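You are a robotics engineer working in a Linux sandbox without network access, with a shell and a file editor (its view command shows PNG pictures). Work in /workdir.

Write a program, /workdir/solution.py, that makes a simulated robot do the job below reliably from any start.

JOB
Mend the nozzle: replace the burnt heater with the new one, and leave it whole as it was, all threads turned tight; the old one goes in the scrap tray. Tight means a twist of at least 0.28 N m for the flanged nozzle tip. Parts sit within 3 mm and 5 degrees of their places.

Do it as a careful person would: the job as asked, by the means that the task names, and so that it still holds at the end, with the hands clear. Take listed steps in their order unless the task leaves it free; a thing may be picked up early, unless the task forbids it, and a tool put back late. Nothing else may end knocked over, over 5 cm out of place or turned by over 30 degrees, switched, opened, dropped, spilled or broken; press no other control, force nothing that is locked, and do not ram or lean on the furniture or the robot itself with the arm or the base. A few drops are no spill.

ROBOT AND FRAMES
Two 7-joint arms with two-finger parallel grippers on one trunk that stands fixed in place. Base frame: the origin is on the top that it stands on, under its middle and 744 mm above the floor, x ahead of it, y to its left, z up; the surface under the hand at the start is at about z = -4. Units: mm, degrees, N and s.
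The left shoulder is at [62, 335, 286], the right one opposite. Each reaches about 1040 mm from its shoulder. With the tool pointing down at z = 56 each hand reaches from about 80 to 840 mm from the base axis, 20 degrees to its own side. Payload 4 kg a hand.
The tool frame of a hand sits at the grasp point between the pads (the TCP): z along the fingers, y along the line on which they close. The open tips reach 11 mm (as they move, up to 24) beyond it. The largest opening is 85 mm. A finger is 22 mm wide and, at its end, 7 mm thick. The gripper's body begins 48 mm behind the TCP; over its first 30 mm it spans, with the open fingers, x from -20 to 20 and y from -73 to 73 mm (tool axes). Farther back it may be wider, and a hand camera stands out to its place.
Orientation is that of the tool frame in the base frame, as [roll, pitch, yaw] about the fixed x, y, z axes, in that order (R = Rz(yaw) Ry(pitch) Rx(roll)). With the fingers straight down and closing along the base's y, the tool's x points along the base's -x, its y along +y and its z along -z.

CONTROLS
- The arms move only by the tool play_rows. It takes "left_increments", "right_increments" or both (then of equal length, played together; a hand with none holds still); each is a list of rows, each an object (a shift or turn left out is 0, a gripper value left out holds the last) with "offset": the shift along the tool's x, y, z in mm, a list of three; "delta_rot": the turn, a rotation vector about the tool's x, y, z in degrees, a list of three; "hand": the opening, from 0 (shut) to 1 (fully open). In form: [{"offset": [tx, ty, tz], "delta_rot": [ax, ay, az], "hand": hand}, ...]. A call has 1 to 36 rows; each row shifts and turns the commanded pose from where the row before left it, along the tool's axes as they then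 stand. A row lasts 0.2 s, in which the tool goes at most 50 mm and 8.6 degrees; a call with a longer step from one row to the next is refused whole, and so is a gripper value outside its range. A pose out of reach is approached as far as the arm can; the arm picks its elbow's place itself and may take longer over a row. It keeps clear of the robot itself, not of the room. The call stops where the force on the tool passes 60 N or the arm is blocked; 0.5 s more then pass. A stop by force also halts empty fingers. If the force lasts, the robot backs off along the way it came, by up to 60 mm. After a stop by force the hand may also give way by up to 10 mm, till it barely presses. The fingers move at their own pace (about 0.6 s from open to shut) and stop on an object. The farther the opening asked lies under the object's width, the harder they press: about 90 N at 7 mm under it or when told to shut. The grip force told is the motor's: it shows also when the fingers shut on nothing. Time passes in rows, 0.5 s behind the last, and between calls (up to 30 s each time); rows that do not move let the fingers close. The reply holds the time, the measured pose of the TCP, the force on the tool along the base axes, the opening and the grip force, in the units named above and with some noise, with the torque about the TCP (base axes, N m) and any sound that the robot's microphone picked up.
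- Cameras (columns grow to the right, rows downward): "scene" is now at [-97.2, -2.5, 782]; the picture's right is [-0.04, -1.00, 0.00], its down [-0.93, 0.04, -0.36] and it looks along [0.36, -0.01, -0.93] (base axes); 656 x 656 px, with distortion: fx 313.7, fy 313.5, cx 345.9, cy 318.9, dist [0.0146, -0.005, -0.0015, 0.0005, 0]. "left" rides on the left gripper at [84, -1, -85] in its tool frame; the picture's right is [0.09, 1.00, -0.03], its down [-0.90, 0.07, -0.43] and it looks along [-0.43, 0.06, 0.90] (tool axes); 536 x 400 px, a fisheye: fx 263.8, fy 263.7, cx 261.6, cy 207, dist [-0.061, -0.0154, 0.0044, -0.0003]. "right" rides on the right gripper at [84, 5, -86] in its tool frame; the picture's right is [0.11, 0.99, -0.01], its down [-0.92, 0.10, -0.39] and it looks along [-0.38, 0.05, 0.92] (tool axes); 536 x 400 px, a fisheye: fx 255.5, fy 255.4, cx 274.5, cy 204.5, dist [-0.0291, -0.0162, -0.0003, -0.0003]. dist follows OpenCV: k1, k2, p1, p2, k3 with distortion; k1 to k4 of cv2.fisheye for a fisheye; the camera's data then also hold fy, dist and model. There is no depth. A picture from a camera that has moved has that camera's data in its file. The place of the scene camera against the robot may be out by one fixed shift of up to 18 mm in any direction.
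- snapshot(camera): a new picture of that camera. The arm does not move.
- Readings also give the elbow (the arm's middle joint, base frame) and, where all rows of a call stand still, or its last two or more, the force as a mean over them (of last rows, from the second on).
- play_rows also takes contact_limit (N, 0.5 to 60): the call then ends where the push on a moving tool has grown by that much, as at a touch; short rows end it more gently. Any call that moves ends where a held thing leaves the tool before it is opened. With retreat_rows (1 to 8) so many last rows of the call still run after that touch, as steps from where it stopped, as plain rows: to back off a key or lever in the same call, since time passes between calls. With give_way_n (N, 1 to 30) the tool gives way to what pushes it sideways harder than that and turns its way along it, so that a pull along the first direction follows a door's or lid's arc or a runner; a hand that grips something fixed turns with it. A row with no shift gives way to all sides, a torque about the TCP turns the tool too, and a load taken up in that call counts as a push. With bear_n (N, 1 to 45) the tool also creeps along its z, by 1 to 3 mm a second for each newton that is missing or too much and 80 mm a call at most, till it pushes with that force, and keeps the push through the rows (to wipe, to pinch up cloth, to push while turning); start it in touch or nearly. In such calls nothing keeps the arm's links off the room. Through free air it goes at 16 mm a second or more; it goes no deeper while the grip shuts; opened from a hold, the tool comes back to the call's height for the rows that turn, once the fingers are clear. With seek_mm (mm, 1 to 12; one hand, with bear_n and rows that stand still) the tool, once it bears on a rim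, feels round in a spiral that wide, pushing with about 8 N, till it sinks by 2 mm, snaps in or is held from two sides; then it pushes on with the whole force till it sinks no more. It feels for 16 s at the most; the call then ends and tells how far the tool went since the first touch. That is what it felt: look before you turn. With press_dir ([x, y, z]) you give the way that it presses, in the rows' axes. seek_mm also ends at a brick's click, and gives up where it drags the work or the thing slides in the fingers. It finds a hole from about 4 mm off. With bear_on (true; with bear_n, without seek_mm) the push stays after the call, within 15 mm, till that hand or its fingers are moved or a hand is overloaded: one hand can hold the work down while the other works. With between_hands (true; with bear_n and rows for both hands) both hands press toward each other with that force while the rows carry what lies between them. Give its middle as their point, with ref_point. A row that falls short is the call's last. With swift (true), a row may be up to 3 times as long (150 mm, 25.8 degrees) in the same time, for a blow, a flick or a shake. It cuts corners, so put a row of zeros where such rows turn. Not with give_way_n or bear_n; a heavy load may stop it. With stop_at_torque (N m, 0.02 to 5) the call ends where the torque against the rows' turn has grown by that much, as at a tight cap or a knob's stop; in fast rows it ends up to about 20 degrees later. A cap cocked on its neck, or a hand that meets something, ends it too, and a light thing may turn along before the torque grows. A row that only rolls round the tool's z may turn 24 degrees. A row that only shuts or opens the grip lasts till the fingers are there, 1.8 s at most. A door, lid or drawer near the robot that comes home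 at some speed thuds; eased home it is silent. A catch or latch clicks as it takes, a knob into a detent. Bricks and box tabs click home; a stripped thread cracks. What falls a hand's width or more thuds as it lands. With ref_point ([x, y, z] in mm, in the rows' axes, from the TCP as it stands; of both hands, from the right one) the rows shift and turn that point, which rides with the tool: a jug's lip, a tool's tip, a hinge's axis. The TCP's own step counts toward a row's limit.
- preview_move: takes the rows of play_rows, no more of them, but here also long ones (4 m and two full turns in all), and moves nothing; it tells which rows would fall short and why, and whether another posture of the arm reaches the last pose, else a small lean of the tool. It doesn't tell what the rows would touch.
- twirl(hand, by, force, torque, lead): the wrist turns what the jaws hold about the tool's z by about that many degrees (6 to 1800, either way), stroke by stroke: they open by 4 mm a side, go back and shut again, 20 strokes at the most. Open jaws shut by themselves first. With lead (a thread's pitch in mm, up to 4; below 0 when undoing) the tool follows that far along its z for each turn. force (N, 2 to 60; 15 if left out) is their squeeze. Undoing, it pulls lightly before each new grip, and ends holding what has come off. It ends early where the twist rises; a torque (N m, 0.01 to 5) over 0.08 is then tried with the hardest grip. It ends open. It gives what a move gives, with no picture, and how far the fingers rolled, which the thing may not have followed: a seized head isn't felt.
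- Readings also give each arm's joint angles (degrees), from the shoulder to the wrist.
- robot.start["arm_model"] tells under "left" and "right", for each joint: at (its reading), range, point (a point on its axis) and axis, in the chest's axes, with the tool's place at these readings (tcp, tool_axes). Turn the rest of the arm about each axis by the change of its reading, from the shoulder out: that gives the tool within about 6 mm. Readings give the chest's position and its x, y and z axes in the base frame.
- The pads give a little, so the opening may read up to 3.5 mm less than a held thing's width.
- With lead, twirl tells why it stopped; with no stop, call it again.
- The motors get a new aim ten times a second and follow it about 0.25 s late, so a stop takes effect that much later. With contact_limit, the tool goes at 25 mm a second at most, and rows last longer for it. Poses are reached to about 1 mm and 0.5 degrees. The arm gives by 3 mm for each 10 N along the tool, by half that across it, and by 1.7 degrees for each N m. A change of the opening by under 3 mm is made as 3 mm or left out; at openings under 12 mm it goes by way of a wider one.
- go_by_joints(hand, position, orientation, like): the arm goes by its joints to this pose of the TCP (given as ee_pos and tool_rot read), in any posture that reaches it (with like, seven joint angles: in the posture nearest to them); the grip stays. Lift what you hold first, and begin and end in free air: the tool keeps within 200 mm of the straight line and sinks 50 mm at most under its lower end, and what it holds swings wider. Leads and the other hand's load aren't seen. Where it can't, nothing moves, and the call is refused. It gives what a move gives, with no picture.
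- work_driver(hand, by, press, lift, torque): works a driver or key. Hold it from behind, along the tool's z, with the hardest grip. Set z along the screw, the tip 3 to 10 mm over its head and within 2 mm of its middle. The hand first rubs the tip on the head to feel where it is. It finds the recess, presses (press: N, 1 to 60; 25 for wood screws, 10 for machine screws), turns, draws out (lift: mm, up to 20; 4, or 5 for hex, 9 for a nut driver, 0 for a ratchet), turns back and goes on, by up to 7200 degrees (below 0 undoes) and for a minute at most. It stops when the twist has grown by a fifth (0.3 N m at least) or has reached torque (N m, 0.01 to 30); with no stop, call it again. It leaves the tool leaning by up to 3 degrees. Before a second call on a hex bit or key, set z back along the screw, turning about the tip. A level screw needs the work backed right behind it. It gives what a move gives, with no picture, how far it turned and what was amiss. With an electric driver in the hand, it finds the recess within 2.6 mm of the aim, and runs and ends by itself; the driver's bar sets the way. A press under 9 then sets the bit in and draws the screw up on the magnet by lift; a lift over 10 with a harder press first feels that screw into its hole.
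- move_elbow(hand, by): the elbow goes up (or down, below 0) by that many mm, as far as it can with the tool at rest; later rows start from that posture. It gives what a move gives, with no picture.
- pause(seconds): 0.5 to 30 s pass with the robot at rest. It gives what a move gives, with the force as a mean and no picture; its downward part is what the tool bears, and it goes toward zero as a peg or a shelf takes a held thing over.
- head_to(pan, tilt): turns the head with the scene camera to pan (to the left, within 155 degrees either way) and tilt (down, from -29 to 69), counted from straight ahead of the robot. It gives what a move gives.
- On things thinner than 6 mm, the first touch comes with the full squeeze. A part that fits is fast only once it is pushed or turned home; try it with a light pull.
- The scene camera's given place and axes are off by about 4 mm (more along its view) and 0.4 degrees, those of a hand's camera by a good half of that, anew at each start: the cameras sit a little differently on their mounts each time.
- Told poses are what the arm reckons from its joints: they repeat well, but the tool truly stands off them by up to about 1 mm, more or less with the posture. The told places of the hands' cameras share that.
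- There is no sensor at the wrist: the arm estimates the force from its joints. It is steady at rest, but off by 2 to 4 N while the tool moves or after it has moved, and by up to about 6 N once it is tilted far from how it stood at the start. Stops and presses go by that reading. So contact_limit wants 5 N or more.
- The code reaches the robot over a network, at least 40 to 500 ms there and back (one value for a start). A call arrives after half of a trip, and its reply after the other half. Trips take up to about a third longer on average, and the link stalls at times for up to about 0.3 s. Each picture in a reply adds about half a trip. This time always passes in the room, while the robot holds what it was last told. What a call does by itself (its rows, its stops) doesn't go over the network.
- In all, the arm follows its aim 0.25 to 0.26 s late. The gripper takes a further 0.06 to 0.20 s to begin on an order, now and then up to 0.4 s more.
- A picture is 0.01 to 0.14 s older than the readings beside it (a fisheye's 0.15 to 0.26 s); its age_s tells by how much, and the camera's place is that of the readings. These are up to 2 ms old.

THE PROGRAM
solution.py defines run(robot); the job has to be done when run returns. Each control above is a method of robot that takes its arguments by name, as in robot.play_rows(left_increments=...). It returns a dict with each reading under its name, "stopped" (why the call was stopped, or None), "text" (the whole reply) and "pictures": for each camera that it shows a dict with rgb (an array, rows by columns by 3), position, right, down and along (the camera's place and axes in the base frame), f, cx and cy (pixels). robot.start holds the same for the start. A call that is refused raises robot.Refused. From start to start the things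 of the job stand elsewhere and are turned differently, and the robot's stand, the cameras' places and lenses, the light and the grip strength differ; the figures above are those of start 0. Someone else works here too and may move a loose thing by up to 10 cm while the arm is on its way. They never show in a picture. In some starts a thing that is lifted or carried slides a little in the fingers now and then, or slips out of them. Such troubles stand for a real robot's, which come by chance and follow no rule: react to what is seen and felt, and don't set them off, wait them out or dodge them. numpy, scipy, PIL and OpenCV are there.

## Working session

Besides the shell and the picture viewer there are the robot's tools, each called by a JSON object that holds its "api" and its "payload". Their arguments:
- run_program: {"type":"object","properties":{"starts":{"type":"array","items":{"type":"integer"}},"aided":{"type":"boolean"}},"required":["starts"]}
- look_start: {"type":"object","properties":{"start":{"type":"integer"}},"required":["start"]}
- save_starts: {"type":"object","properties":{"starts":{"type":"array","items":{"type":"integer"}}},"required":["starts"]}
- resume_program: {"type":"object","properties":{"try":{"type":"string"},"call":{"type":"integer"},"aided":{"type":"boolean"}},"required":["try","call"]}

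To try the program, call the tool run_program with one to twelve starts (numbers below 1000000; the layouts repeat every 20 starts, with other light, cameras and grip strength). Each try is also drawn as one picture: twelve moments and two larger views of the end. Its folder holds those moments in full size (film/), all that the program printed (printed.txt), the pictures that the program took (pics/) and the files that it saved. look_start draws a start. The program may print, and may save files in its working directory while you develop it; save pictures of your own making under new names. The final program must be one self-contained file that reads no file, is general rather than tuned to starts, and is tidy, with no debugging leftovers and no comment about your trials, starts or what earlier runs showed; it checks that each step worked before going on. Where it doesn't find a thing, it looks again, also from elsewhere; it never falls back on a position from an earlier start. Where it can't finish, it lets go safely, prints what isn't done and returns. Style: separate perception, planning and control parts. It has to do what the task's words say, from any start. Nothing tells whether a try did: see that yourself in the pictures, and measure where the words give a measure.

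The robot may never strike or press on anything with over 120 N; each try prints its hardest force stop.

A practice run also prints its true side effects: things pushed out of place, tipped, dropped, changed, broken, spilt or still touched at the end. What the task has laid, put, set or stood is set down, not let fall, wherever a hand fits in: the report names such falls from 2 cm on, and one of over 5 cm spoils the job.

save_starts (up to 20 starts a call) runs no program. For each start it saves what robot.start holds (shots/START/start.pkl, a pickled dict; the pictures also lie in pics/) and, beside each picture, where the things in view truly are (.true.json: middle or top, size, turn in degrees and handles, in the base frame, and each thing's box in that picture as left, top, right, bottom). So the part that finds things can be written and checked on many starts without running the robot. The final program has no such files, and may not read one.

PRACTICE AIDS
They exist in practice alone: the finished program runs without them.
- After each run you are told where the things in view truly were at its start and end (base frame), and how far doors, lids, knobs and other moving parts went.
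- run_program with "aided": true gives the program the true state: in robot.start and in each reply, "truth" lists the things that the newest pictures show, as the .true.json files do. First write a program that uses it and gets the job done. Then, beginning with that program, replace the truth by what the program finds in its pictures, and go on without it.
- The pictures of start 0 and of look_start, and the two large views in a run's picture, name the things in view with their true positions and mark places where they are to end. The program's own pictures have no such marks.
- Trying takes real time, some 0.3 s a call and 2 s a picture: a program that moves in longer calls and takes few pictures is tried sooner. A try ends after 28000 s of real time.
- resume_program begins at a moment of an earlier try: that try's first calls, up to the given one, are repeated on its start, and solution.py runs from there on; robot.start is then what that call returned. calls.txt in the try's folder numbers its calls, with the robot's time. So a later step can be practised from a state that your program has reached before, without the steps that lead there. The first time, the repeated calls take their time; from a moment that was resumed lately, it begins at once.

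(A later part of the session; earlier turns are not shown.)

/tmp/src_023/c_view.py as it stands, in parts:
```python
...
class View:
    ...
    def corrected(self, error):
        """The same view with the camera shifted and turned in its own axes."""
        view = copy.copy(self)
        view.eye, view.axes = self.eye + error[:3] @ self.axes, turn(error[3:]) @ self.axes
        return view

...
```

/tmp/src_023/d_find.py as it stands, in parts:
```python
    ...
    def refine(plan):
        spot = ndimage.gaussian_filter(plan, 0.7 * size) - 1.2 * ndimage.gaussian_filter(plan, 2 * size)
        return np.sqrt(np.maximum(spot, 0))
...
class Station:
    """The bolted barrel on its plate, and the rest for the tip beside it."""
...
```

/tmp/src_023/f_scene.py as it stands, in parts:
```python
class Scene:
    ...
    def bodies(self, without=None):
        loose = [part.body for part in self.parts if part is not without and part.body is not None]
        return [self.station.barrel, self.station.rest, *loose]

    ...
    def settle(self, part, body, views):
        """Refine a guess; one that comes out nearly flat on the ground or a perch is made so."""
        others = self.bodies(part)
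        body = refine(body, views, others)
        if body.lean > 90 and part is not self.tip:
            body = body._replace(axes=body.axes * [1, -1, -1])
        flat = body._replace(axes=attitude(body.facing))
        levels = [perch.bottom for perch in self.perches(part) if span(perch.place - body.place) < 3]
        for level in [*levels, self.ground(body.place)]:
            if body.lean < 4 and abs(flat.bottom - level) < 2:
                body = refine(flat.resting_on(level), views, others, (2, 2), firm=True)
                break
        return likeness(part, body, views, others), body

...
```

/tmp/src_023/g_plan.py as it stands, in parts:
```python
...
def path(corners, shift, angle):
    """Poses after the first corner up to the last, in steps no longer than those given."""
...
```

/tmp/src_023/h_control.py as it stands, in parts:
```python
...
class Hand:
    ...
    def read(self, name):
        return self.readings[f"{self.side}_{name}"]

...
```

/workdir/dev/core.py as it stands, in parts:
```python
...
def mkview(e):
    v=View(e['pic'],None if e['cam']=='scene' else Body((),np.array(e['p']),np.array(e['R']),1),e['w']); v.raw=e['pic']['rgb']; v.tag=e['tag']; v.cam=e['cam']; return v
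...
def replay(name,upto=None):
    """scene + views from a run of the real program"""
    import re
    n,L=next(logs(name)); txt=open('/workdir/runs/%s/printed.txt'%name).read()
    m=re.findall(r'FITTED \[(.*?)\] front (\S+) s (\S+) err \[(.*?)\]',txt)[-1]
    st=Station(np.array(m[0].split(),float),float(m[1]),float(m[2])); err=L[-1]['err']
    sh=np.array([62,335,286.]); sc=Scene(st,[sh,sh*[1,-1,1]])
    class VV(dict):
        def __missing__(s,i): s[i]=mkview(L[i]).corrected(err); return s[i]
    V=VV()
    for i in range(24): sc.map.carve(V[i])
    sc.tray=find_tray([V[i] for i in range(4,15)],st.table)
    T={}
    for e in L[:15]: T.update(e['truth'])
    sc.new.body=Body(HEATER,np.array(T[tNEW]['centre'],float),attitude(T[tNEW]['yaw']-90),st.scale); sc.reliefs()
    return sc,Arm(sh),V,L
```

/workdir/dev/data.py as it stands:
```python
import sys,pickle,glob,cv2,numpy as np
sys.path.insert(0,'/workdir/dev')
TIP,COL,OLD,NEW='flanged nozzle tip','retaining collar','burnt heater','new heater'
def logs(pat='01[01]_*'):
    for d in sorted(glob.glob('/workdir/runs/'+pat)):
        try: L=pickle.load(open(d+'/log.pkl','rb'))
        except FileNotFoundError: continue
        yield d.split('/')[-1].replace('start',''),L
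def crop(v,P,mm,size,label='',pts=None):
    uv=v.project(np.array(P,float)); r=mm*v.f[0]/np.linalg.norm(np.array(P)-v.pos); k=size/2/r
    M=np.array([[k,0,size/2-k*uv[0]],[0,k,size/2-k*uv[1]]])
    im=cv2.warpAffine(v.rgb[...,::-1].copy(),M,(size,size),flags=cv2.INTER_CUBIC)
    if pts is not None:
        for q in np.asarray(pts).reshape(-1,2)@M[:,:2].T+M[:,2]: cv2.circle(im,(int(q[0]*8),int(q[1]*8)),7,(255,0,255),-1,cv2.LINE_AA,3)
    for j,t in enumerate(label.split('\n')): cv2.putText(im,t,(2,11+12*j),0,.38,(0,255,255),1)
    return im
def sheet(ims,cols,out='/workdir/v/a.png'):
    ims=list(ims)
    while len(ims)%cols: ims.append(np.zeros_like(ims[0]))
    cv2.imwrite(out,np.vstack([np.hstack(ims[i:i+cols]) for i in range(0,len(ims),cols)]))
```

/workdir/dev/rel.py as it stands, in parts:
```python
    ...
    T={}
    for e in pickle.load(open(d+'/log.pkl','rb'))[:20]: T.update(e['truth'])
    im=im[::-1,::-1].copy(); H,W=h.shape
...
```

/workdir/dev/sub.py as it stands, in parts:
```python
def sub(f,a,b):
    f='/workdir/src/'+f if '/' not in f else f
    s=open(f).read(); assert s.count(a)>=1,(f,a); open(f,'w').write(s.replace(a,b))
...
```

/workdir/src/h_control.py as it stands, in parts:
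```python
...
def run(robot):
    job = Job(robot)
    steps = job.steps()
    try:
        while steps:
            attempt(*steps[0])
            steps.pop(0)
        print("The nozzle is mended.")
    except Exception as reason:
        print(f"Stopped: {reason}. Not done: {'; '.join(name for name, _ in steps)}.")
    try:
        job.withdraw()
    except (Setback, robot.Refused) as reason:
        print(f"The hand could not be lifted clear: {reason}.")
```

View /workdir/v/a.png

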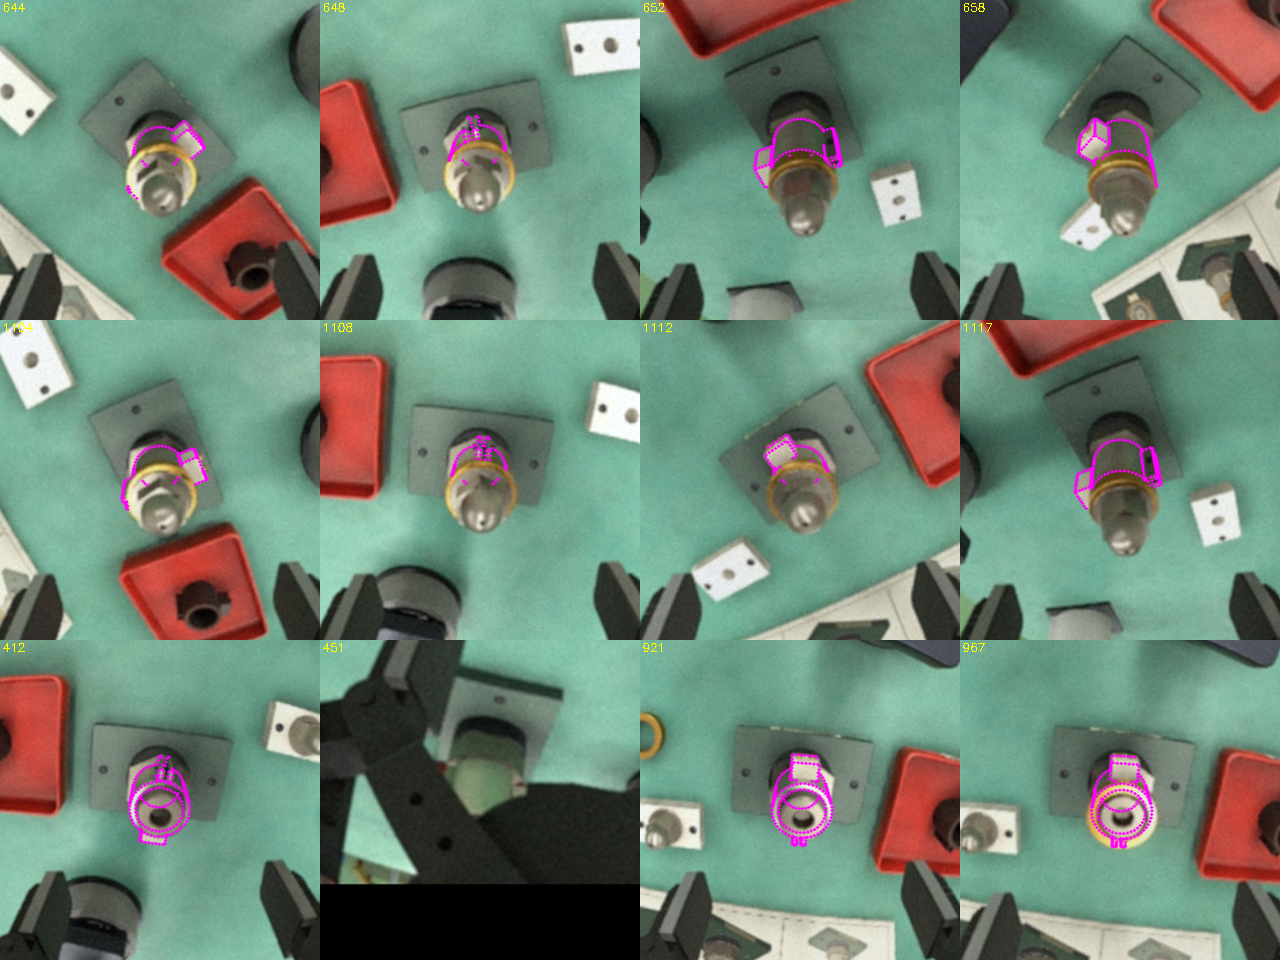

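```bash
cd /workdir/dev && cat > tz.py <<'E'
from core import *
import re,os,gc
for d in sorted(glob.glob('/workdir/runs/019_*')+glob.glob('/workdir/runs/02[0124]_*')):
    name=os.path.basename(d); txt=open(d+'/printed.txt').read()
    if 'The nozzle is mended' not in txt or not os.path.exists(d+'/log.pkl'): continue
    i=txt.rindex('CONFIRM new heater'); ids=[int(x) for x in re.findall(r'pic (\d+)',txt[:i])][-4:]
    n,L=next(logs(name+'')) if len(glob.glob(d+'*'))==1 else [x for x in logs(name) if x[0].endswith(name[-len(x[0]):]) or x[0]==name][0]
    m=re.findall(r'FITTED \[(.*?)\] front (\S+) s (\S+) err \[(.*?)\]',txt)[-1]
    st=Station(np.array(m[0].split(),float),float(m[1]),float(m[2])); err=L[-1]['err']
    V=[mkview(L[k]).corrected(err) for k in ids]; out=[]
    for b in (st.heater,st.collar):
        o=[x for x in (st.barrel,st.rest,st.heater,st.collar,st.tip) if x is not b]
        r=refine(b,V,o); out.append('%s lean %.1f bot %.1f'%(np.round(r.place-b.place,1),r.lean,r._replace(axes=b.axes).bottom-b.bottom))
    t=re.findall(r'CONFIRM nozzle tip \S+ \[(.*?)\]',txt)[-1]
    print(name,*out,'tip',np.round(np.array(t.split(),float)-st.tip.place,1),sep=' | ')
    del L,V; gc.collect()
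E
python tz.py
```

```text
019_start13 | [-1.   0.1 -0.5] lean 1.4 bot -0.5 | [-0.1 -0.2 -0.2] lean 2.2 bot -0.2 | tip | [-0.4 -0.1  0.3]
019_start15 | [-0.6 -0.5 -1.5] lean 1.2 bot -1.5 | [ 0.4 -0.4 -0.7] lean 2.8 bot -0.7 | tip | [ 0.4  0.  -0.8]
019_start16 | [-0.5  0.  -1.5] lean 1.9 bot -1.5 | [-0.2 -0.1 -0.1] lean 2.8 bot -0.1 | tip | [-0.1  0.  -0.4]
019_start17 | [-1.2  0.3 -1.4] lean 0.9 bot -1.4 | [-0.3  0.4 -0.4] lean 2.2 bot -0.4 | tip | [-0.3  0.2  0.3]
019_start18 | [ 0.   0.  -0.6] lean 0.7 bot -0.6 | [ 0.5 -0.2  0.4] lean 3.3 bot 0.4 | tip | [0.1 0.2 0.4]
019_start3 | [-0.6 -0.1 -1.1] lean 1.3 bot -1.1 | [ 0.   0.1 -0.1] lean 2.1 bot -0.1 | tip | [0.1 0.2 0.5]
020_start23 | [-1.4 -0.2 -1.3] lean 1.3 bot -1.3 | [-0.5  0.2 -0.8] lean 2.1 bot -0.8 | tip | [-0.6  0.2 -0.2]
020_start27 | [-0.4 -0.3 -1.1] lean 1.5 bot -1.1 | [-0.1  0.2 -0.5] lean 1.3 bot -0.5 | tip | [ 0.  -0.3  0. ]
020_start30 | [-0.4 -0.4 -1.9] lean 1.3 bot -1.9 | [-0.5  0.3 -0.7] lean 2.0 bot -0.7 | tip | [-0.5  0.7 -0.4]
020_start33 | [-1.2  0.3  0.1] lean 0.2 bot 0.1 | [-1.1  0.4  0.1] lean 2.4 bot 0.1 | tip | [-0.8  0.   0.7]
021_start41 | [ 0.   0.5 -1.2] lean 1.3 bot -1.2 | [ 0.5 -0.3 -0.5] lean 3.6 bot -0.5 | tip | [ 0.2  0.1 -0.4]
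021_start42 | [-0.5 -0.2 -1.1] lean 1.3 bot -1.1 | [ 0.2 -0.3 -0.5] lean 2.4 bot -0.5 | tip | [-0.1  0.   0.1]
021_start44 | [-0.7  0.  -1.5] lean 1.6 bot -1.5 | [ 0.2  0.2 -0.8] lean 2.2 bot -0.8 | tip | [-0.2  0.3 -0.4]
021_start45 | [-0.2  1.  -0.8] lean 1.7 bot -0.8 | [ 0.2  0.2 -0.7] lean 1.6 bot -0.7 | tip | [-0.2  0.2 -0.3]
021_start46 | [-0.6 -0.  -1.3] lean 1.5 bot -1.3 | [ 0.4 -0.1 -0.6] lean 2.9 bot -0.6 | tip | [-0.1  0.1 -0.6]
021_start49 | [-1.  -0.  -0.9] lean 0.1 bot -0.9 | [-0.5 -0.  -0.1] lean 2.8 bot -0.1 | tip | [-0.2  0.2  0.3]
021_start51 | [-0.1  0.1 -0.8] lean 2.1 bot -0.8 | [-0.  -0.2 -0.7] lean 1.9 bot -0.7 | tip | [-0.2  0.  -0.9]
021_start52 | [-1.3  0.1 -0.5] lean 1.6 bot -0.5 | [-0.6  0.5 -0.1] lean 2.2 bot -0.1 | tip | [-0.5  0.2 -0.1]
021_start54 | [-0.3 -0.2 -1.1] lean 1.2 bot -1.1 | [ 0.4 -0.4  0.2] lean 4.4 bot 0.2 | tip | [ 0.1 -0.1  0.3]
021_start59 | [-0.2  0.7 -0.4] lean 0.3 bot -0.4 | [ 0.1 -0.3  0.2] lean 1.7 bot 0.2 | tip | [-0.3 -0.2  0.8]
022_start40 | [-0.6 -0.1 -1.7] lean 0.3 bot -1.7 | [-0.6  0.3 -1.2] lean 1.4 bot -1.2 | tip | [-0.1  0.1 -1.1]
022_start45 | [ 0.1 -0.  -0.9] lean 1.9 bot -0.9 | [ 0.1 -0.1 -0.2] lean 2.2 bot -0.2 | tip | [-0.2 -0.1  0.3]
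022_start48 | [-1.  -0.3 -1.6] lean 1.6 bot -1.6 | [-0.5 -0.3 -1.3] lean 0.8 bot -1.3 | tip | [-0.2  0.1 -1.3]
022_start51 | [ 0.4  0.8 -1.2] lean 1.2 bot -1.2 | [-0.3 -0.3 -0.3] lean 1.7 bot -0.3 | tip | [-0.2  0.2  0.1]
024_start102 | [-0.3 -0.2 -1.6] lean 1.5 bot -1.6 | [ 0.2 -0.1 -0.7] lean 3.0 bot -0.7 | tip | [ 0.3  0.4 -0.5]
024_start104 | [-0.6  0.1 -1.4] lean 1.8 bot -1.4 | [-0.2 -0.1 -0.7] lean 2.7 bot -0.7 | tip | [-0.1  0.  -1.2]
024_start109 | [-0.9 -0.2 -1.1] lean 0.5 bot -1.1 | [ 0.3 -0.3 -0.5] lean 2.4 bot -0.5 | tip | [-0.1  0.  -0.2]
```

```bash
cd /workdir && cat > dev/seq.py <<'E'
import sys,glob,re,cv2,numpy as np
run,a,b=sys.argv[1],int(sys.argv[2]),int(sys.argv[3]); cols=int(sys.argv[4]) if len(sys.argv)>4 else 5
fs=sorted((int(re.findall(r'/(\d+)_\w+\.png',f)[0]),f) for f in glob.glob('/workdir/runs/%s/pics/*.png'%run))
w=1500//cols; ims=[]
for n,f in fs:
    if a<=n<=b:
        im=cv2.resize(cv2.imread(f),(w,w*3//4),interpolation=cv2.INTER_AREA); cv2.putText(im,str(n),(3,16),0,0.55,(0,255,255),2); ims.append(im)
while len(ims)%cols: ims.append(np.zeros_like(ims[0]))
cv2.imwrite('/workdir/v/a.png',np.vstack([np.hstack(ims[i:i+cols]) for i in range(0,len(ims),cols)]))
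E
python dev/seq.py 023_start102 420 514
```

```text
(no output)
```

View /workdir/v/a.png

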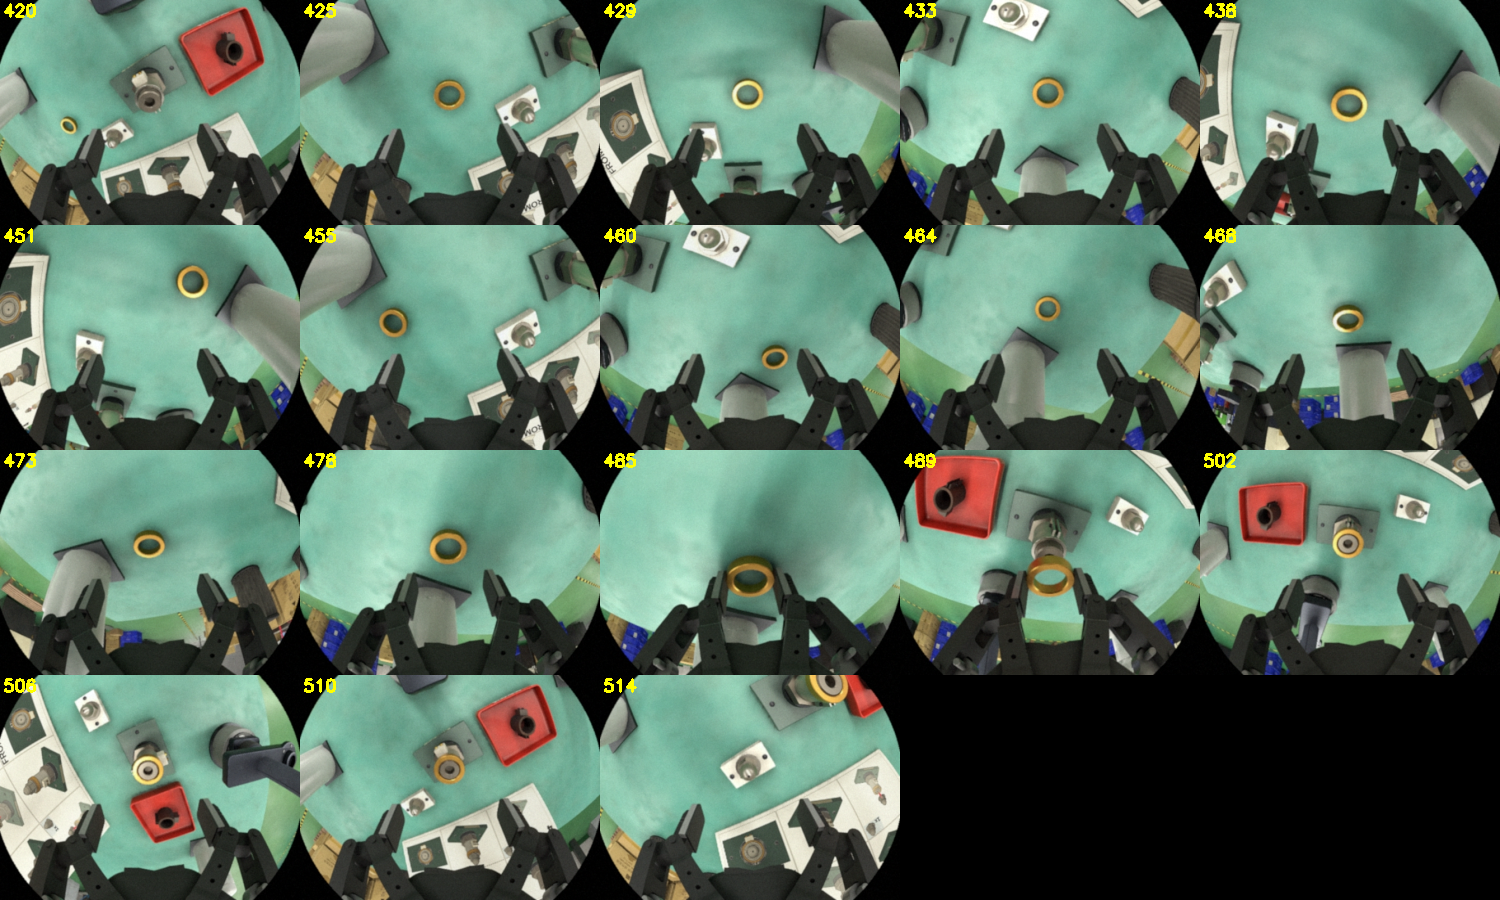

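```bash
cd /workdir && python dev/seq.py 023_start104 335 470; cat runs/023_start104/printed.txt | head; grep -v "play_rows$\|snapshot$\|preview_move$" runs/023_start104/calls.txt
```

```text
The new heater: the arm fell short of its goal; trying again.
The nozzle is mended.
7 27.1 s go_by_joints
8 30.4 s go_by_joints
11 41.4 s go_by_joints
```

View /workdir/v/a.png

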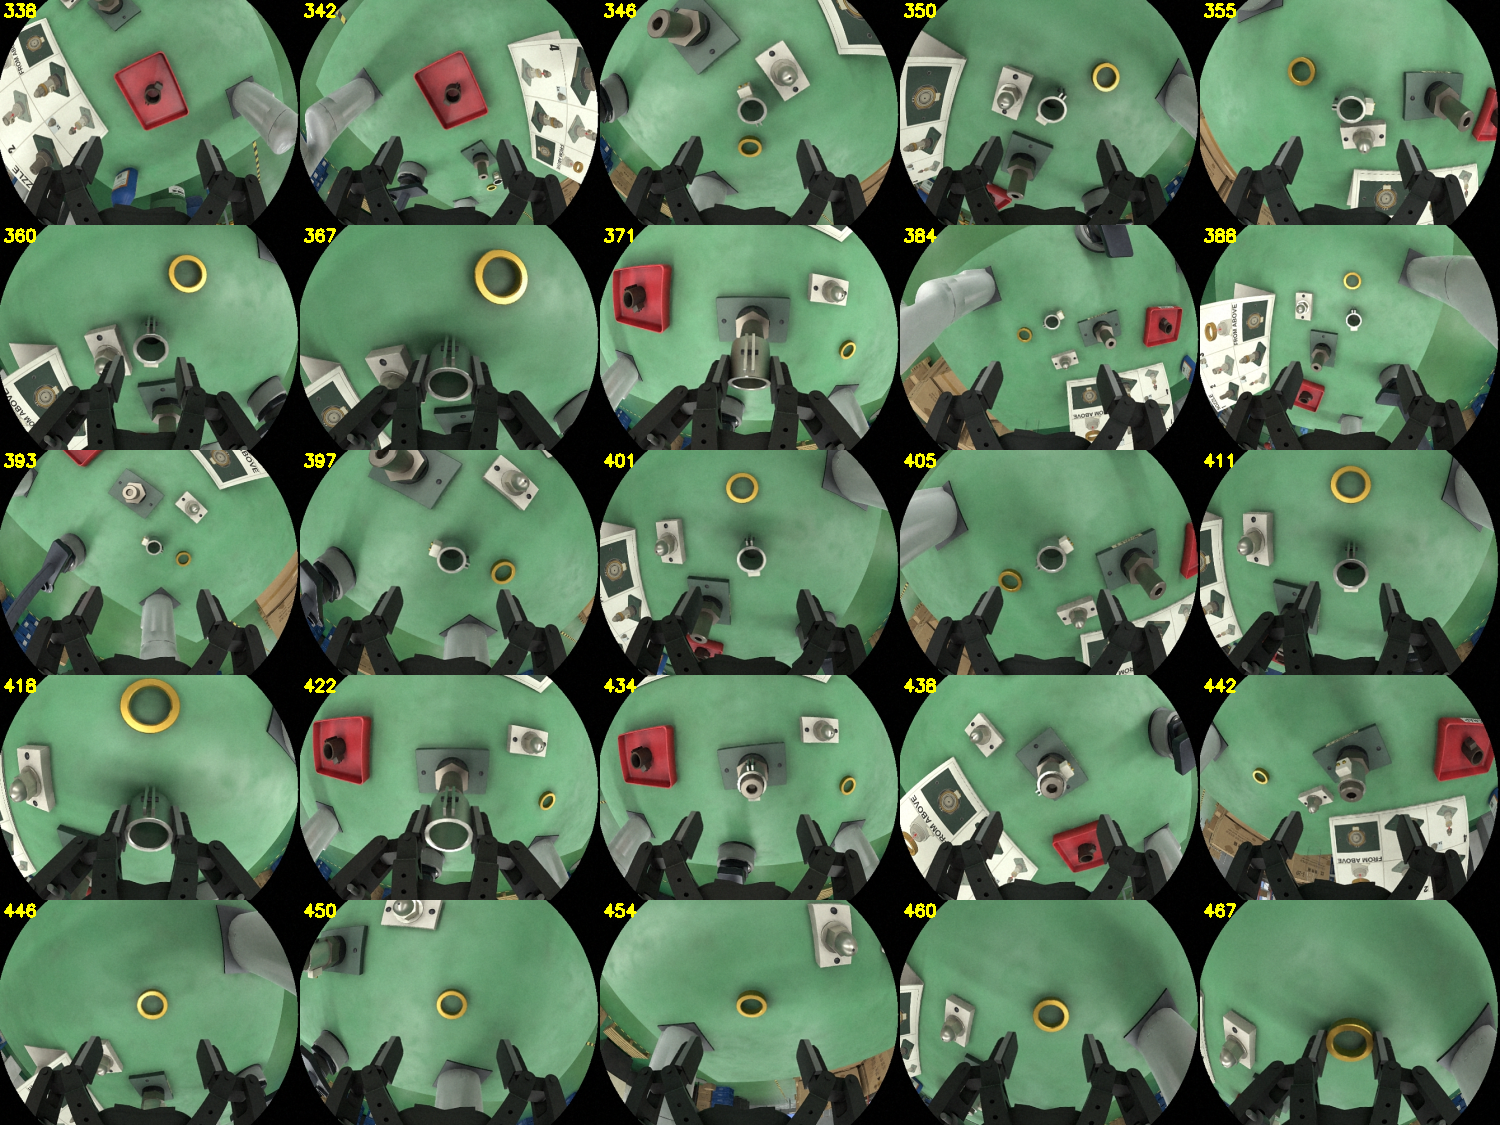

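```bash
cd /workdir && python - <<'E'
import sys; sys.path.insert(0,'dev')
from sub import *
sub('f_scene.py','''        """Refine a guess; one that comes out nearly flat on the ground or a perch is made so."""
        others = self.bodies(part)''','''        """Refine a guess; one that comes out nearly flat on the ground or a perch is made so.

        Only the tip, by being screwed in, can truly lie lower than its perch.
        """
        others, sunk = self.bodies(part), 2 if part is self.tip else 4.5''')
sub('f_scene.py',"if body.lean < 4 and abs(flat.bottom - level) < 2:","if body.lean < 4 and -sunk < flat.bottom - level < 2:")
E
cd dev && python t102.py && cd .. && dev/build.sh && python dev/lint.py
```

```text
mount [ 81.71  -2.68 -85.79] 253.1
[253.1 253. ]
[185.26 -20.5   -4.62] 190.3777797300317 1.0028270299828579 [ 1.93  3.46  4.36 -0.08 -0.02  0.12]
nozzle tip 0.44 [ 0.78  1.22 -1.3 ] lean 0.4 face -4.0
retaining collar 0.40 [ 0.64  0.7  -0.36] lean 0.0 face 0.0
new heater 0.31 [ 0.44  1.09 -0.22] lean 0.0 face -2.2
[('0.29', '-3.7'), ('0.31', '-2.2'), ('0.31', '-2.2'), ('0.30', '-1.1'), ('0.30', '-1.1'), ('0.30', '-1.1'), ('0.27', '0.9')]
nozzle tip 0.47 [ 0.71  0.93 -1.29] lean 1.6 face 8.6
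retaining collar 0.38 [ 0.81  0.49 -0.21] lean 0.0 face -1.3
new heater 0.29 [ 0.65  0.76 -0.14] lean 0.0 face 1.1
[('0.19', '-12.0'), ('0.29', '0.9'), ('0.29', '0.4'), ('0.29', '1.1'), ('0.29', '1.1'), ('0.29', '1.0'), ('0.25', '13.3')]
(412, 416, 420) 0.39 [ 0.1   0.88 -0.52] lean 0.0 face -2.2
(451, 455, 460) 0.08 [ 0.02  0.73 -0.02] lean 0.0 face 4.4
(921, 925, 930) 0.40 [ 0.86  1.09 -0.62] lean 0.0 face 2.6
(967, 971, 975) 0.35 [ 0.77  0.78 -0.05] lean 0.0 face 2.7
1790 solution.py
unused def run
unused local edges {'eye'}
unused def __call__
[]
undefined set()
long []
```

{"api": "run_program", "payload": {"starts": [110,111,112,113,114,115,116,117,118,119], "aided": false}}

```text
start 110: the program ran to its end; ended at 977 s after 555 calls; force stops 0; side effects: none; picture: runs/025_start110/film.png
truly, at the start (base frame, mm): new heater middle [520.0, -6.0, 18.0], turned -76.0 degrees; retaining collar middle [452.0, -107.0, 87.0], turned -4.0 degrees; flanged nozzle tip middle [452.0, -107.0, 105.0], turned -4.0 degrees; burnt heater middle [451.0, -110.0, 61.0], turned -4.0 degrees; scrap tray top [275.0, -213.0, 1.0], turned -12.0 degrees; water bottle middle [387.0, 10.0, 98.0], turned -3.0 degrees; leaflet middle [469.0, 224.0, 124.0], turned 8.0 degrees; scrap tray middle [275.0, -213.0, 12.0], turned -12.0 degrees
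truly, at the end (base frame, mm): new heater middle [451.0, -109.0, 61.0], turned -5.0 degrees; retaining collar middle [451.0, -107.0, 87.0], turned -5.0 degrees; flanged nozzle tip middle [452.0, -107.0, 105.0], turned -163.0 degrees; burnt heater middle [275.0, -216.0, 21.0], turned -4.0 degrees; scrap tray top [275.0, -213.0, 2.0], turned -12.0 degrees; scrap tray middle [275.0, -213.0, 12.0], turned -12.0 degrees; water bottle middle [387.0, 10.0, 98.0], turned -3.0 degrees
The nozzle is mended.

start 111: the program ran to its end; ended at 998 s after 601 calls; force stops 0; side effects: none; picture: runs/025_start111/film.png
truly, at the start (base frame, mm): new heater middle [510.0, 252.0, 13.0], turned 124.0 degrees; retaining collar middle [382.0, 51.0, 78.0], turned 100.0 degrees; flanged nozzle tip middle [382.0, 51.0, 95.0], turned -125.0 degrees; burnt heater middle [384.0, 52.0, 53.0], turned 100.0 degrees; scrap tray top [483.0, -154.0, -1.0], turned 118.0 degrees; scrap tray middle [483.0, -154.0, 10.0], turned 118.0 degrees; leaflet middle [196.0, -50.0, 121.0], turned 102.0 degrees; dusty filter cartridge middle [461.0, -468.0, 59.0], turned -89.0 degrees
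truly, at the end (base frame, mm): new heater middle [384.0, 51.0, 53.0], turned 100.0 degrees; retaining collar middle [382.0, 51.0, 78.0], turned 101.0 degrees; flanged nozzle tip middle [382.0, 51.0, 94.0], turned 175.0 degrees; burnt heater middle [485.0, -154.0, 17.0], turned 100.0 degrees; scrap tray top [483.0, -154.0, -1.0], turned 118.0 degrees; scrap tray middle [483.0, -154.0, 10.0], turned 118.0 degrees; leaflet middle [196.0, -50.0, 121.0], turned 102.0 degrees; dusty filter cartridge middle [461.0, -468.0, 59.0], turned -89.0 degrees
The nozzle is mended.

start 112: the program ran to its end; ended at 915 s after 570 calls; force stops 0; side effects: none; picture: runs/025_start112/film.png
truly, at the start (base frame, mm): new heater middle [127.0, -79.0, 20.0], turned -108.0 degrees; retaining collar middle [225.0, -42.0, 93.0], turned -90.0 degrees; flanged nozzle tip middle [225.0, -42.0, 112.0], turned -90.0 degrees; burnt heater middle [222.0, -42.0, 66.0], turned -90.0 degrees; scrap tray top [214.0, 171.0, 4.0], turned -93.0 degrees; leaflet middle [514.0, -85.0, 142.0], turned -81.0 degrees; mould cleaner spray middle [561.0, -476.0, 135.0], turned -104.0 degrees; scrap tray middle [214.0, 171.0, 16.0], turned -93.0 degrees
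truly, at the end (base frame, mm): new heater middle [222.0, -43.0, 66.0], turned -89.0 degrees; retaining collar middle [225.0, -42.0, 93.0], turned -91.0 degrees; flanged nozzle tip middle [225.0, -42.0, 112.0], turned -86.0 degrees; burnt heater middle [214.0, 168.0, 25.0], turned 11.0 degrees; scrap tray top [214.0, 171.0, 4.0], turned -93.0 degrees; scrap tray middle [214.0, 171.0, 16.0], turned -93.0 degrees; leaflet middle [514.0, -85.0, 142.0], turned -81.0 degrees
The nozzle is mended.

start 113: the program ran to its end; ended at 963 s after 632 calls; force stops 0; side effects: none; picture: runs/025_start113/film.png
truly, at the start (base frame, mm): new heater middle [81.0, -134.0, 11.0], turned 80.0 degrees; retaining collar middle [237.0, -138.0, 76.0], turned -90.0 degrees; flanged nozzle tip middle [237.0, -138.0, 93.0], turned -90.0 degrees; burnt heater middle [235.0, -138.0, 52.0], turned -90.0 degrees; scrap tray top [199.0, 49.0, -4.0], turned -75.0 degrees; mould cleaner spray middle [385.0, -539.0, 127.0], turned 140.0 degrees; leaflet middle [485.0, -181.0, 122.0], turned -95.0 degrees
truly, at the end (base frame, mm): new heater middle [235.0, -138.0, 52.0], turned -91.0 degrees; retaining collar middle [237.0, -139.0, 76.0], turned -90.0 degrees; flanged nozzle tip middle [237.0, -138.0, 93.0], turned 134.0 degrees; burnt heater middle [198.0, 49.0, 15.0], turned -70.0 degrees; scrap tray top [199.0, 49.0, -4.0], turned -75.0 degrees; scrap tray middle [199.0, 49.0, 7.0], turned -75.0 degrees; leaflet middle [485.0, -181.0, 122.0], turned -95.0 degrees; mould cleaner spray middle [385.0, -539.0, 127.0], turned 140.0 degrees
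The retaining collar: the fingers did not close on it as planned; trying again.
The nozzle is mended.

start 114: the program ran to its end; ended at 967 s after 577 calls; force stops 0; side effects: none; picture: runs/025_start114/film.png
truly, at the start (base frame, mm): new heater middle [72.0, -223.0, 9.0], turned -23.0 degrees; retaining collar middle [224.0, -84.0, 76.0], turned -97.0 degrees; flanged nozzle tip middle [224.0, -84.0, 95.0], turned -67.0 degrees; burnt heater middle [222.0, -84.0, 51.0], turned -97.0 degrees; scrap tray top [259.0, 180.0, -6.0], turned -87.0 degrees; leaflet middle [532.0, -132.0, 113.0], turned -92.0 degrees; scrap tray middle [259.0, 180.0, 5.0], turned -87.0 degrees
truly, at the end (base frame, mm): new heater middle [222.0, -84.0, 51.0], turned -96.0 degrees; retaining collar middle [224.0, -85.0, 76.0], turned -98.0 degrees; flanged nozzle tip middle [224.0, -84.0, 93.0], turned -54.0 degrees; burnt heater middle [260.0, 177.0, 13.0], turned -17.0 degrees; scrap tray top [259.0, 180.0, -6.0], turned -87.0 degrees; scrap tray middle [259.0, 180.0, 5.0], turned -87.0 degrees; dusty filter cartridge middle [252.0, 392.0, 55.0], turned 118.0 degrees
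The nozzle is mended.

start 115: the program ran to its end; ended at 911 s after 622 calls; force stops 0; side effects: none; picture: runs/025_start115/film.png
truly, at the start (base frame, mm): new heater middle [212.0, -289.0, 16.0], turned -47.0 degrees; retaining collar middle [247.0, -38.0, 92.0], turned -78.0 degrees; flanged nozzle tip middle [247.0, -38.0, 113.0], turned -130.0 degrees; burnt heater middle [245.0, -39.0, 64.0], turned -78.0 degrees; scrap tray top [253.0, 168.0, -1.0], turned -87.0 degrees; leaflet middle [467.0, 72.0, 128.0], turned -80.0 degrees; clogged filter cartridge middle [437.0, -343.0, 60.0], turned 107.0 degrees; scrap tray middle [253.0, 168.0, 9.0], turned -87.0 degrees
truly, at the end (base frame, mm): new heater middle [244.0, -39.0, 64.0], turned -78.0 degrees; retaining collar middle [247.0, -39.0, 92.0], turned -78.0 degrees; flanged nozzle tip middle [247.0, -38.0, 111.0], turned -60.0 degrees; burnt heater middle [252.0, 164.0, 20.0], turned -38.0 degrees; scrap tray top [253.0, 168.0, -1.0], turned -87.0 degrees; scrap tray middle [253.0, 168.0, 9.0], turned -87.0 degrees; leaflet middle [467.0, 72.0, 128.0], turned -80.0 degrees
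The retaining collar: it is no longer where it was; trying again.
The nozzle is mended.

start 116: the program ran to its end; ended at 938 s after 676 calls; force stops 0; side effects: none; picture: runs/025_start116/film.png
truly, at the start (base frame, mm): new heater middle [137.0, -145.0, 14.0], turned -72.0 degrees; retaining collar middle [246.0, 25.0, 90.0], turned -88.0 degrees; flanged nozzle tip middle [246.0, 25.0, 111.0], turned -141.0 degrees; burnt heater middle [243.0, 25.0, 62.0], turned -88.0 degrees; scrap tray top [277.0, 184.0, -3.0], turned -148.0 degrees; dusty filter cartridge middle [288.0, -208.0, 58.0], turned 128.0 degrees; leaflet middle [547.0, -59.0, 126.0], turned -105.0 degrees; steel flask middle [356.0, -418.0, 113.0], turned 36.0 degrees; scrap tray middle [277.0, 184.0, 9.0], turned -148.0 degrees
truly, at the end (base frame, mm): new heater middle [243.0, 26.0, 62.0], turned -90.0 degrees; retaining collar middle [246.0, 25.0, 90.0], turned -88.0 degrees; flanged nozzle tip middle [246.0, 25.0, 109.0], turned 15.0 degrees; burnt heater middle [276.0, 182.0, 18.0], turned -29.0 degrees; scrap tray top [277.0, 184.0, -3.0], turned -148.0 degrees; scrap tray middle [277.0, 184.0, 9.0], turned -148.0 degrees; steel flask middle [356.0, -418.0, 113.0], turned 36.0 degrees; leaflet middle [547.0, -59.0, 126.0], turned -105.0 degrees
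The nozzle is mended.

start 117: the program ran to its end; ended at 1014 s after 593 calls; force stops 0; side effects: none; picture: runs/025_start117/film.png
truly, at the start (base frame, mm): new heater middle [350.0, -46.0, 15.0], turned 7.0 degrees; retaining collar middle [249.0, -38.0, 84.0], turned -95.0 degrees; flanged nozzle tip middle [249.0, -38.0, 101.0], turned -95.0 degrees; burnt heater middle [247.0, -38.0, 58.0], turned -95.0 degrees; scrap tray top [174.0, 115.0, 0.0], turned -80.0 degrees; leaflet middle [560.0, -29.0, 133.0], turned -86.0 degrees; oil can middle [531.0, -449.0, 88.0], turned 14.0 degrees; scrap tray middle [174.0, 115.0, 11.0], turned -80.0 degrees
truly, at the end (base frame, mm): new heater middle [246.0, -38.0, 58.0], turned -95.0 degrees; retaining collar middle [249.0, -38.0, 84.0], turned -95.0 degrees; flanged nozzle tip middle [249.0, -38.0, 101.0], turned -126.0 degrees; burnt heater middle [174.0, 111.0, 19.0], turned -14.0 degrees; scrap tray top [174.0, 115.0, 0.0], turned -80.0 degrees; scrap tray middle [174.0, 115.0, 11.0], turned -80.0 degrees; leaflet middle [560.0, -29.0, 133.0], turned -86.0 degrees
The nozzle is mended.

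start 118: the program ran to its end; ended at 1075 s after 697 calls; force stops 0; side effects: none; picture: runs/025_start118/film.png
truly, at the start (base frame, mm): new heater middle [355.0, -222.0, 13.0], turned -56.0 degrees; retaining collar middle [211.0, -66.0, 80.0], turned -91.0 degrees; flanged nozzle tip middle [211.0, -66.0, 98.0], turned -26.0 degrees; burnt heater middle [209.0, -66.0, 55.0], turned -91.0 degrees; scrap tray top [218.0, 140.0, -2.0], turned -90.0 degrees; mould cleaner spray middle [528.0, -351.0, 129.0], turned 172.0 degrees; leaflet middle [498.0, 52.0, 129.0], turned -84.0 degrees; masterbatch jar middle [252.0, -405.0, 67.0], turned 140.0 degrees; scrap tray middle [218.0, 140.0, 10.0], turned -90.0 degrees; clogged filter cartridge middle [366.0, 396.0, 59.0], turned -57.0 degrees
truly, at the end (base frame, mm): new heater middle [209.0, -66.0, 55.0], turned -91.0 degrees; retaining collar middle [211.0, -67.0, 80.0], turned -91.0 degrees; flanged nozzle tip middle [211.0, -66.0, 98.0], turned 145.0 degrees; burnt heater middle [207.0, 113.0, 17.0], turned -50.0 degrees; scrap tray top [218.0, 140.0, -2.0], turned -90.0 degrees; scrap tray middle [218.0, 140.0, 10.0], turned -90.0 degrees; leaflet middle [498.0, 52.0, 129.0], turned -84.0 degrees; clogged filter cartridge middle [366.0, 396.0, 59.0], turned -57.0 degrees
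The nozzle is mended.

start 119: the program ran to its end; ended at 913 s after 662 calls; force stops 0; side effects: none; picture: runs/025_start119/film.png
truly, at the start (base frame, mm): new heater middle [361.0, 282.0, 17.0], turned -81.0 degrees; retaining collar middle [400.0, 154.0, 89.0], turned -166.0 degrees; flanged nozzle tip middle [400.0, 154.0, 108.0], turned -166.0 degrees; burnt heater middle [400.0, 157.0, 62.0], turned -166.0 degrees; scrap tray top [583.0, 272.0, 0.0], turned -176.0 degrees; leaflet middle [580.0, -100.0, 130.0], turned -173.0 degrees; scrap tray middle [583.0, 272.0, 10.0], turned -176.0 degrees
truly, at the end (base frame, mm): new heater middle [400.0, 157.0, 62.0], turned -167.0 degrees; retaining collar middle [400.0, 154.0, 89.0], turned -165.0 degrees; flanged nozzle tip middle [400.0, 154.0, 108.0], turned 79.0 degrees; burnt heater middle [582.0, 274.0, 20.0], turned -166.0 degrees; scrap tray top [583.0, 272.0, 0.0], turned -176.0 degrees; scrap tray middle [583.0, 272.0, 10.0], turned -176.0 degrees; oil can middle [827.0, 366.0, 89.0], turned 123.0 degrees
The nozzle is mended.
```

```bash
cd /workdir && cp solution.py /tmp/solution_025.py && cp -r src /tmp/src_025 && cat > dev/ends.py <<'E'
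import sys,glob,re,cv2,numpy as np
ims=[]
for d in sorted(glob.glob('/workdir/runs/%s_*'%sys.argv[1])):
    fs=[f for n,f in sorted((int(re.findall(r'/(\d+)_\w+\.png',f)[0]),f) for f in glob.glob(d+'/pics/*.png'))]
    for f in (fs[-6],fs[-4]):
        im=cv2.imread(f)[40:290,143:393].copy(); cv2.putText(im,d.split('start')[1],(3,16),0,0.55,(0,255,255),2); ims.append(im)
while len(ims)%6: ims.append(np.zeros_like(ims[0]))
cv2.imwrite('/workdir/v/a.png',np.vstack([np.hstack(ims[i:i+6]) for i in range(0,len(ims),6)]))
E
python dev/ends.py 025
```

```text
(no output)
```

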